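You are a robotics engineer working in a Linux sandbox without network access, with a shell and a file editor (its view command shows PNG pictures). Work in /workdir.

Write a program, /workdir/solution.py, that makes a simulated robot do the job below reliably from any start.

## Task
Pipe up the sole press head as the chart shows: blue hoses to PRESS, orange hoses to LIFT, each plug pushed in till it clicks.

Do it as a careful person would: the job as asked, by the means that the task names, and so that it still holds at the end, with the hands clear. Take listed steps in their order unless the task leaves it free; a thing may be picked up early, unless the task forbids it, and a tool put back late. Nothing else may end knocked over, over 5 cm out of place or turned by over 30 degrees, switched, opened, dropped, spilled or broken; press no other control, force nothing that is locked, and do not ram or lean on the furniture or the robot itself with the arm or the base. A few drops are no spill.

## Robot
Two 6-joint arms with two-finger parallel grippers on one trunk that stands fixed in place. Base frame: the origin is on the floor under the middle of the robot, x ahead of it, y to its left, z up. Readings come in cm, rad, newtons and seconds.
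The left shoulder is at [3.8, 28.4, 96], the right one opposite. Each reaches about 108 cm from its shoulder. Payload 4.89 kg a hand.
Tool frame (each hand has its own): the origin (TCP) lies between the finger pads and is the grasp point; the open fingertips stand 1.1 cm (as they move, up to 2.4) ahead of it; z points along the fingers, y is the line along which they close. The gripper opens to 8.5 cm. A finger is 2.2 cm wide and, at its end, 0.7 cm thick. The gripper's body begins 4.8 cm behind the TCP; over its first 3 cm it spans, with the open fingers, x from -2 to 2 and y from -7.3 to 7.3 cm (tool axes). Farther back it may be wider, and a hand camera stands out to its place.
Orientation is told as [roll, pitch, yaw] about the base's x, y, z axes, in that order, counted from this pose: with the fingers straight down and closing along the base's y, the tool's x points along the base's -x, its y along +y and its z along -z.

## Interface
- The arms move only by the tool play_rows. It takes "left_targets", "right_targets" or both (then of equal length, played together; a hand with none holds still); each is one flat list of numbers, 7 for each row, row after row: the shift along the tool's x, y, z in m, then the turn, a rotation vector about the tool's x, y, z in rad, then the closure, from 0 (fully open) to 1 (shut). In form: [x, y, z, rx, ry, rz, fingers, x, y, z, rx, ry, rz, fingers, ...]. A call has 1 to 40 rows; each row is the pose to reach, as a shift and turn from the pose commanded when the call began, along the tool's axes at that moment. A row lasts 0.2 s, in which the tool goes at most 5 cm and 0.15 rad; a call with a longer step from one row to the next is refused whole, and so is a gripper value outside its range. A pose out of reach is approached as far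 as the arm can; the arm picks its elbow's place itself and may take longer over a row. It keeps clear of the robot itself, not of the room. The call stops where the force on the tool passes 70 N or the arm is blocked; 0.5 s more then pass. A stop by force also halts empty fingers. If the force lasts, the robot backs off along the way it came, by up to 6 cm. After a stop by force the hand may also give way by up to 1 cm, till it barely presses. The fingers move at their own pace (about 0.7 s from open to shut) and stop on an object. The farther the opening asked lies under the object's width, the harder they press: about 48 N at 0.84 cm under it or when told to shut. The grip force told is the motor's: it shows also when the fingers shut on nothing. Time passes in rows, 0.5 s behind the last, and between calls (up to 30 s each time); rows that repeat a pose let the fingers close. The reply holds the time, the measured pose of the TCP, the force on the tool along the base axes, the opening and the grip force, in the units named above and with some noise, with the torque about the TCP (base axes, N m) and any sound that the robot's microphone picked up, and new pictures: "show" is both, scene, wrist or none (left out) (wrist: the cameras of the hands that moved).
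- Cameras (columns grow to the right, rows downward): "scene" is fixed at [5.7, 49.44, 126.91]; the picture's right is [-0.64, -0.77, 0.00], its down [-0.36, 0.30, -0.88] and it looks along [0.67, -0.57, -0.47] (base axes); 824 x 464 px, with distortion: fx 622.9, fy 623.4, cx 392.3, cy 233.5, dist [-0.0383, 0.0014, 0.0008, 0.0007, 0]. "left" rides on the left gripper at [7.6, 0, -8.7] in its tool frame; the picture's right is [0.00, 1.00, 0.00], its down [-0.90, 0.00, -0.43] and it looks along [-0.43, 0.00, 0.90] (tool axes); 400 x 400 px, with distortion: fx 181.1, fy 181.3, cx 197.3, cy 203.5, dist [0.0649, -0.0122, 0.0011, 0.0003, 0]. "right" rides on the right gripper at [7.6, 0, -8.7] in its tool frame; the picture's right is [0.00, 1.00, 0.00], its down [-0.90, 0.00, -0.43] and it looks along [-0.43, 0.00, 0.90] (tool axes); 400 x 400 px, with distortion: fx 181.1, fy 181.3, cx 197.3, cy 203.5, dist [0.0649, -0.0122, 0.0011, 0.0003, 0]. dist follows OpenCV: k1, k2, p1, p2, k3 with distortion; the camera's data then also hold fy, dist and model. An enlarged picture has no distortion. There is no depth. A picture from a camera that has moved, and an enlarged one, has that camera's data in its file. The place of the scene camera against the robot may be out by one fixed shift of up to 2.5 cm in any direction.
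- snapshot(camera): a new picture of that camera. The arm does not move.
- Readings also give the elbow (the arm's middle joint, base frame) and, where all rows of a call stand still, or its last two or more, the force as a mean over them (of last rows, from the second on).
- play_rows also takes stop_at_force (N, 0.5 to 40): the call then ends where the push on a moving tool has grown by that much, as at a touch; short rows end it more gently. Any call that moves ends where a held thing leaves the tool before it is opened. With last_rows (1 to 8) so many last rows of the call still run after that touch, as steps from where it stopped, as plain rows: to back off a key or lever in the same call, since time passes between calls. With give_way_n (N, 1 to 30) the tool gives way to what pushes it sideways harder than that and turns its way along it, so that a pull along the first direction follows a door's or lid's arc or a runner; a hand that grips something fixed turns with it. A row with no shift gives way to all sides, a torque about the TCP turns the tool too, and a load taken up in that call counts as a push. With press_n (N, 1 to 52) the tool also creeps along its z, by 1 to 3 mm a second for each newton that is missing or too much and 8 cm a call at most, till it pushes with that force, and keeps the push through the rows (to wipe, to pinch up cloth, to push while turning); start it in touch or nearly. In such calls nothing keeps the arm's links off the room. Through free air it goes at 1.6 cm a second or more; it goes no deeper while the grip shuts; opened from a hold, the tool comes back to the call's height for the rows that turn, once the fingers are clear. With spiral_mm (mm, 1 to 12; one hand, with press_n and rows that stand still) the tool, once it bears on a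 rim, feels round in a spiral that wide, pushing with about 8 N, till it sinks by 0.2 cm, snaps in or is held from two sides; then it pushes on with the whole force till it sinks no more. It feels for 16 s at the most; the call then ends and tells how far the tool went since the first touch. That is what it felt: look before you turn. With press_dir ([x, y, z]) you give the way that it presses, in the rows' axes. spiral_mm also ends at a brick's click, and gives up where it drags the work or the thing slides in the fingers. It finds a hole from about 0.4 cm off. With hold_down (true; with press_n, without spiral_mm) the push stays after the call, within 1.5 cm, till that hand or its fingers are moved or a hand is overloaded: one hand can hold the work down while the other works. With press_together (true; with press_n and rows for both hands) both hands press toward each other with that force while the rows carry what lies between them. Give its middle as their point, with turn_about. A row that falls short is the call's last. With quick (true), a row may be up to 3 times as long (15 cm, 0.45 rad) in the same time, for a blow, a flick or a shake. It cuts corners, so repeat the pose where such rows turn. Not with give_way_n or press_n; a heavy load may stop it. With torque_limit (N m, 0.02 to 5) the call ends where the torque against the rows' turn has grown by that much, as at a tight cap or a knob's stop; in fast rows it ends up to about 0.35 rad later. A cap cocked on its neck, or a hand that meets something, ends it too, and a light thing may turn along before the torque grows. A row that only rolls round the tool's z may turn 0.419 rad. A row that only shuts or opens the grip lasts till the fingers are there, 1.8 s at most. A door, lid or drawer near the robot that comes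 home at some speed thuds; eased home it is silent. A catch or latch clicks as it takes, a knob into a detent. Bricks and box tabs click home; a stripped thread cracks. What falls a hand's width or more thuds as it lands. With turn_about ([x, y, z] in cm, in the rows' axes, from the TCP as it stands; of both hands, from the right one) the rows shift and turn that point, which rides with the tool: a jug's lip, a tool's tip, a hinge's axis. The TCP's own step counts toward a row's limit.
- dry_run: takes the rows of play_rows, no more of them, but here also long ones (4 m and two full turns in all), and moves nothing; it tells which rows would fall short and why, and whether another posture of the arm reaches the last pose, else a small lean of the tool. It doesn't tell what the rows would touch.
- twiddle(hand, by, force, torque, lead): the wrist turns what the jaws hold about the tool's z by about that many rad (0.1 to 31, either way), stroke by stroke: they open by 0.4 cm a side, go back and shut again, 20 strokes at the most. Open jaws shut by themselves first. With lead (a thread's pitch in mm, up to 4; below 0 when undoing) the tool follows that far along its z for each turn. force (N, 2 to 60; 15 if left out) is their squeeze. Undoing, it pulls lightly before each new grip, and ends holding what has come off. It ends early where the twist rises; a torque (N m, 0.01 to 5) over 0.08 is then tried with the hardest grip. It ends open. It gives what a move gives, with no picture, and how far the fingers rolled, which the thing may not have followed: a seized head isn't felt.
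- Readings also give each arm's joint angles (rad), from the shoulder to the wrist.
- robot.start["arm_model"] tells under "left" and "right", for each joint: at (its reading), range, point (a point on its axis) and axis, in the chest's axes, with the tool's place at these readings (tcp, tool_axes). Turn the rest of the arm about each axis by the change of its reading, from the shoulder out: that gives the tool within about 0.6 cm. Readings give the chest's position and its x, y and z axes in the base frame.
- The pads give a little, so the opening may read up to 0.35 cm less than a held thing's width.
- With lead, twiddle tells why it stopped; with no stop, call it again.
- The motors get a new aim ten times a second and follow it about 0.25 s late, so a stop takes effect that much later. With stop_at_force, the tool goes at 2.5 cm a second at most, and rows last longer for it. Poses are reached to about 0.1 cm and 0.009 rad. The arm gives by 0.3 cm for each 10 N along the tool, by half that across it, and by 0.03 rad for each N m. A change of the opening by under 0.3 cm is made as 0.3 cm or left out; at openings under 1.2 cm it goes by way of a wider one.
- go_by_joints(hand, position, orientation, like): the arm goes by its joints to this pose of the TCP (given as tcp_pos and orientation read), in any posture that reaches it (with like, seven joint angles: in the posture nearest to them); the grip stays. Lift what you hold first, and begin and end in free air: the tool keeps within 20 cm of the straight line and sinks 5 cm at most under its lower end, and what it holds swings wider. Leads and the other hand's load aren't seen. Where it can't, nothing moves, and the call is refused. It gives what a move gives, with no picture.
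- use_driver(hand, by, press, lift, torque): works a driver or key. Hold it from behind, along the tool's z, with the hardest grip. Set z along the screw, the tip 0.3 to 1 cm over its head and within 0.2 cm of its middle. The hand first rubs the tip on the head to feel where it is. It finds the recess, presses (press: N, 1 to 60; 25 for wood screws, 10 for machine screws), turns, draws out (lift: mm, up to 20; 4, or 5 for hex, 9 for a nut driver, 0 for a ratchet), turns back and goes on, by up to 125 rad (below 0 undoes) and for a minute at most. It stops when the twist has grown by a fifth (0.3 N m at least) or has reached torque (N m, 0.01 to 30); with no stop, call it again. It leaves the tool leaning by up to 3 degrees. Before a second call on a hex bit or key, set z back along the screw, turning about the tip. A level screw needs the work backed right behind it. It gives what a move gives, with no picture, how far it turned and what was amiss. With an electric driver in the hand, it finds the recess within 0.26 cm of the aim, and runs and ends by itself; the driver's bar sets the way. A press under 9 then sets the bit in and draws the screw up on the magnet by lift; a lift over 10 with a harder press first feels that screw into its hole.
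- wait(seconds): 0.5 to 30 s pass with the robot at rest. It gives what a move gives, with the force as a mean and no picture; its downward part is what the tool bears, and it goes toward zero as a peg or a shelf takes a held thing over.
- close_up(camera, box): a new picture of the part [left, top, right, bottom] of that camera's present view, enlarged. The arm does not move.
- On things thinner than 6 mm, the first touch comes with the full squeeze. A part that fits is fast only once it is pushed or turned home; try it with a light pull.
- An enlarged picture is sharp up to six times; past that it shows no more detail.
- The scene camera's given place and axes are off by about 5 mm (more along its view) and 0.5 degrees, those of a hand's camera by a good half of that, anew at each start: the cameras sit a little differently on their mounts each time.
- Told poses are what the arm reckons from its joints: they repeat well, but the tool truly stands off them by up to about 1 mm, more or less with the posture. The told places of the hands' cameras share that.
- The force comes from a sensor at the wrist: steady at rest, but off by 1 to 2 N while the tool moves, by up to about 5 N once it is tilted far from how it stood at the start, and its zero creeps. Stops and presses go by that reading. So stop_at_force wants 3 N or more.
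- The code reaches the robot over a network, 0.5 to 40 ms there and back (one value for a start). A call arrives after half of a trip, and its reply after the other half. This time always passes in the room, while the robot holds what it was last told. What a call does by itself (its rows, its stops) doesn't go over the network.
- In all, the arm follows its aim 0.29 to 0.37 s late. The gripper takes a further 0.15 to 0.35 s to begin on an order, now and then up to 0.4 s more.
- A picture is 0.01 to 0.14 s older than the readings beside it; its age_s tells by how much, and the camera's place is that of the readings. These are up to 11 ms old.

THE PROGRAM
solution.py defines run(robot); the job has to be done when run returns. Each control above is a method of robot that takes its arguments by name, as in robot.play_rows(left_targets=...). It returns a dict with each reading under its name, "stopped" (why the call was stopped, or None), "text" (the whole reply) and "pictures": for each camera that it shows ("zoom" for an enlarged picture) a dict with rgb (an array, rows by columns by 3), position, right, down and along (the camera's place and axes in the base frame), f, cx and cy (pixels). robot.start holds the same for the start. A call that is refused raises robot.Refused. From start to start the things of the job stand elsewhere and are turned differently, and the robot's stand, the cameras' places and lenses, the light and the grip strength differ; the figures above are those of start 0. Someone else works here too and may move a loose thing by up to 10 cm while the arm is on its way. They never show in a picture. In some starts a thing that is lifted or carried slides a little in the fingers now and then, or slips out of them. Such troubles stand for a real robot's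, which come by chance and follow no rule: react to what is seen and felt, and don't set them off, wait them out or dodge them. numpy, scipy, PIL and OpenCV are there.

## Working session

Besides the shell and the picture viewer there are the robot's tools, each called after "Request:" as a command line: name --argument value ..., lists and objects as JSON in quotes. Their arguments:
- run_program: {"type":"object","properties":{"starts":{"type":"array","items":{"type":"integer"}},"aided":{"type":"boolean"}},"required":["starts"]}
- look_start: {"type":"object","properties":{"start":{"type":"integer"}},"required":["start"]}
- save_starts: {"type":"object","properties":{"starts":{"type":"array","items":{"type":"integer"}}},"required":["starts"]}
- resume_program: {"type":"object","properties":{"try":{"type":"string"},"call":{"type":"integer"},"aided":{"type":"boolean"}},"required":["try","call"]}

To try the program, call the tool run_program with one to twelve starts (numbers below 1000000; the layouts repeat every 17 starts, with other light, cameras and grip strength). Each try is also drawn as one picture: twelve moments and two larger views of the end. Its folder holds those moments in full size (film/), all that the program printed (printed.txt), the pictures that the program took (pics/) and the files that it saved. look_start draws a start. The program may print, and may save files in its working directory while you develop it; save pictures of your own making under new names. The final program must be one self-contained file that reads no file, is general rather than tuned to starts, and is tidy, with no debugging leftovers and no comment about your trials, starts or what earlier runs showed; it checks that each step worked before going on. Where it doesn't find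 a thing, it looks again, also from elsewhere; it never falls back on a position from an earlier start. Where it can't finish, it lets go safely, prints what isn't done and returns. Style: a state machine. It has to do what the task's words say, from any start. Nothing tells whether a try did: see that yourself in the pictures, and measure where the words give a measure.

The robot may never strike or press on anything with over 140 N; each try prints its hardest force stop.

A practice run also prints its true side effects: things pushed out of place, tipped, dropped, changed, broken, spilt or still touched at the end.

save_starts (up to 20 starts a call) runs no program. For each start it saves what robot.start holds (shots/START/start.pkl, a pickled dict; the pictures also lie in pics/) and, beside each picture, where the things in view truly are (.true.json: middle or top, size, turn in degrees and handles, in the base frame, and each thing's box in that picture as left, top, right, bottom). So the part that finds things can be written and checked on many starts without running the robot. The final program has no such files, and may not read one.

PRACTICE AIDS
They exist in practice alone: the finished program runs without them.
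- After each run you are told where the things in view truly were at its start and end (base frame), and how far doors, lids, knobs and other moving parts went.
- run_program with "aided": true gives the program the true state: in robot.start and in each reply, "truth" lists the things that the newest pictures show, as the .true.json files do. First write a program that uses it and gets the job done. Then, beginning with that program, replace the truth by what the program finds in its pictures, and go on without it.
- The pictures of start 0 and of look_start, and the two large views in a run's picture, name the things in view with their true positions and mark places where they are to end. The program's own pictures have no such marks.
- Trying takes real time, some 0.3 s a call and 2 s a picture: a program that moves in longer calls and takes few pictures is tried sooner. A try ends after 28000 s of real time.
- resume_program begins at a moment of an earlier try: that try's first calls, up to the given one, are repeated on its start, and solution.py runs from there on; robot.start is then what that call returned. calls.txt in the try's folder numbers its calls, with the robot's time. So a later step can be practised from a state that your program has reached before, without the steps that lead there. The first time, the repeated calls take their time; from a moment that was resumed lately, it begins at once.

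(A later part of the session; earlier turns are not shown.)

View /workdir/view/m.png

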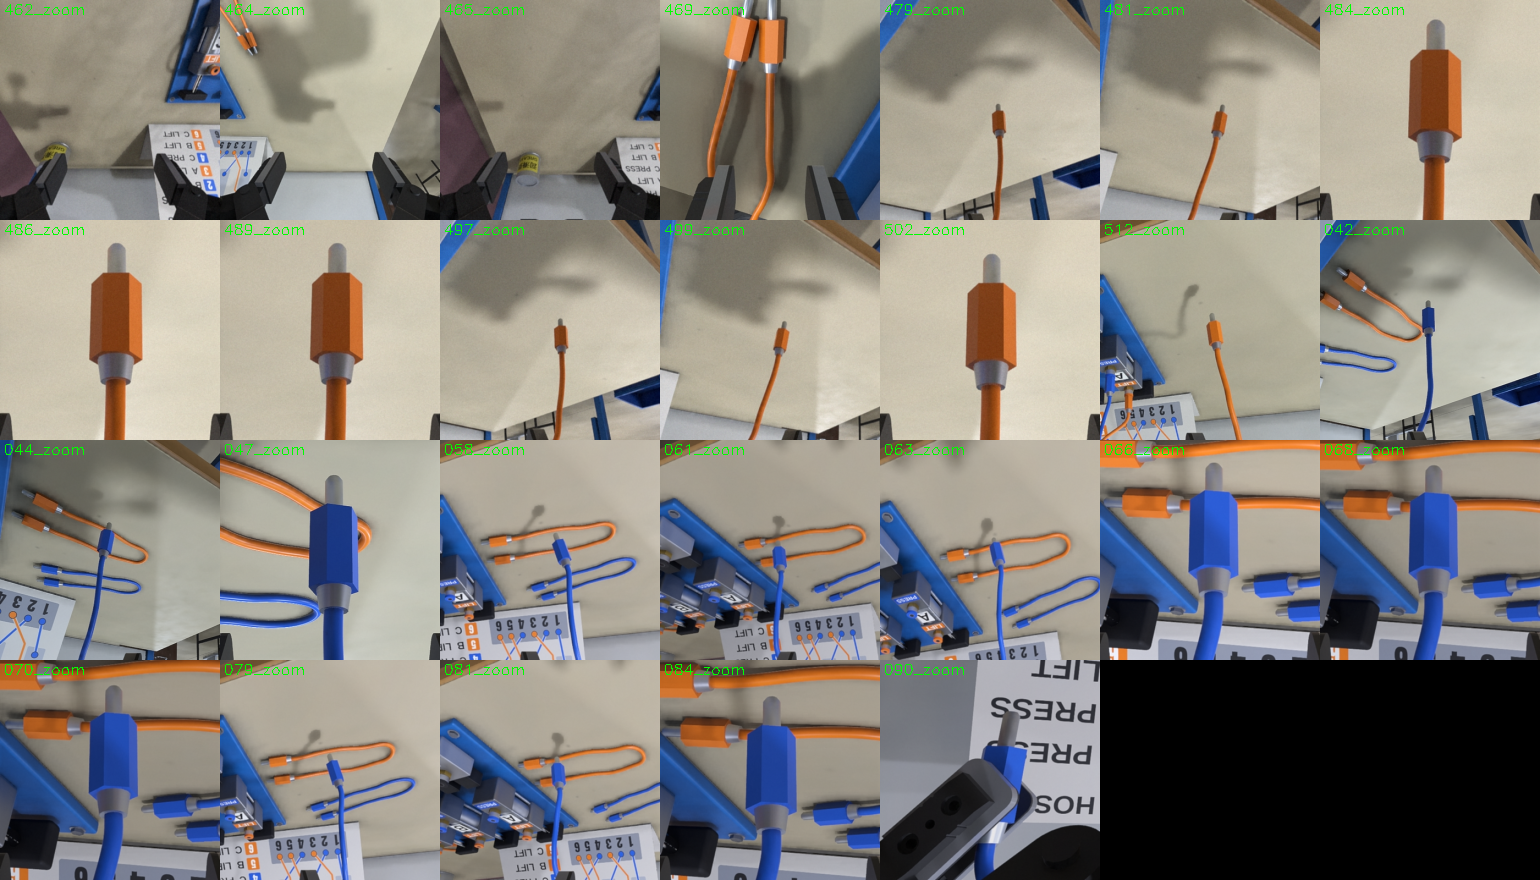

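```bash
cd /workdir; cmp solution.py runs/023_start918274/solution.py && cmp solution.py runs/022_start1700/solution.py && echo unchanged; grep -nE "open\(|imwrite|imread|pickle|truth|DBG|np\.load|np\.save|print\(" solution.py; grep -nE "^(import|from) " solution.py; grep -niE "#.*(start [0-9]|trial|run [0-9]|earlier run|debug|todo)" solution.py; sed -n 1,30p solution.py; sed -n 1608,1643p solution.py
```

```text
unchanged
940:    def in_the_open(self, point):
1225:            return np.linalg.norm(place - self.station) < margin + 4 and self.world.in_the_open(place)
1628:            print(f'Nothing is piped up: {self.trouble}.')
1630:            print('All six hoses are in as the chart shows, and each plug has clicked.')
1632:            print(f'Not done: port {port} to {cylinder} {use}.')
14:import contextlib
15:import functools
16:import itertools
17:import math
19:import cv2
20:import numpy as np
21:from scipy import ndimage
22:from scipy.optimize import least_squares
23:from scipy.spatial.transform import Rotation
"""Pipe up the sole press head: six hoses from the manifold to the cylinders, as the chart shows.

Each hose is lifted off the bench and passed between the hands until each hand holds one plug
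upright; then the plugs are pushed home one after the other.  The states (methods of Job) are:

    survey -> calibrate -> read_chart -> find
    for each hose:  find -> pick -> hang -> take -> pass_over -> hang -> take -> carry
    for each plug:  gauge -> enter -> push -> let_go
    at the end:     inspect
    after trouble:  sort_out, which leads back to one of these or to unplug or start_over; at last give_up

Lengths are in cm, in the base frame.
"""
import contextlib
import functools
import itertools
import math

import cv2
import numpy as np
from scipy import ndimage
from scipy.optimize import least_squares
from scipy.spatial.transform import Rotation

UP = np.array([0.0, 0.0, 1.0])
SIDE = {'left': 1.0, 'right': -1.0}
TOOL_ZERO = np.diag([-1.0, 1.0, -1.0])


# ---------------------------------------------------------------- geometry
        return self.pass_over

    def start_over(self):
        """Put the hose back on the bench."""
        self.hang()
        self.lay_down()
        self.clear_hands()
        return self.find

    def give_up(self):
        """Put the hose down, or failing that let it go where it is, and take the hands away."""
        releases = [functools.partial(self.fingers, hand, 4.5) for hand in self.hands]
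        for steps in ((self.clear_hands, self.lay_down), releases, (self.clear_hands,), (self.clear_hands,)):
            with contextlib.suppress(*MISHAPS, self.robot.Refused):
                for step in steps:
                    step()
        return None

    def report(self):
        if not self.chart:
            print(f'Nothing is piped up: {self.trouble}.')
        elif not self.todo:
            print('All six hoses are in as the chart shows, and each plug has clicked.')
        for port, (cylinder, use) in self.todo:
            print(f'Not done: port {port} to {cylinder} {use}.')


def run(robot):
    job = Job(robot)
    state = job.survey
    while state:
        try:
            state = state()
        except (*MISHAPS, robot.Refused) as trouble:
            state = job.again(job.sort_out, trouble)
    job.report()
```

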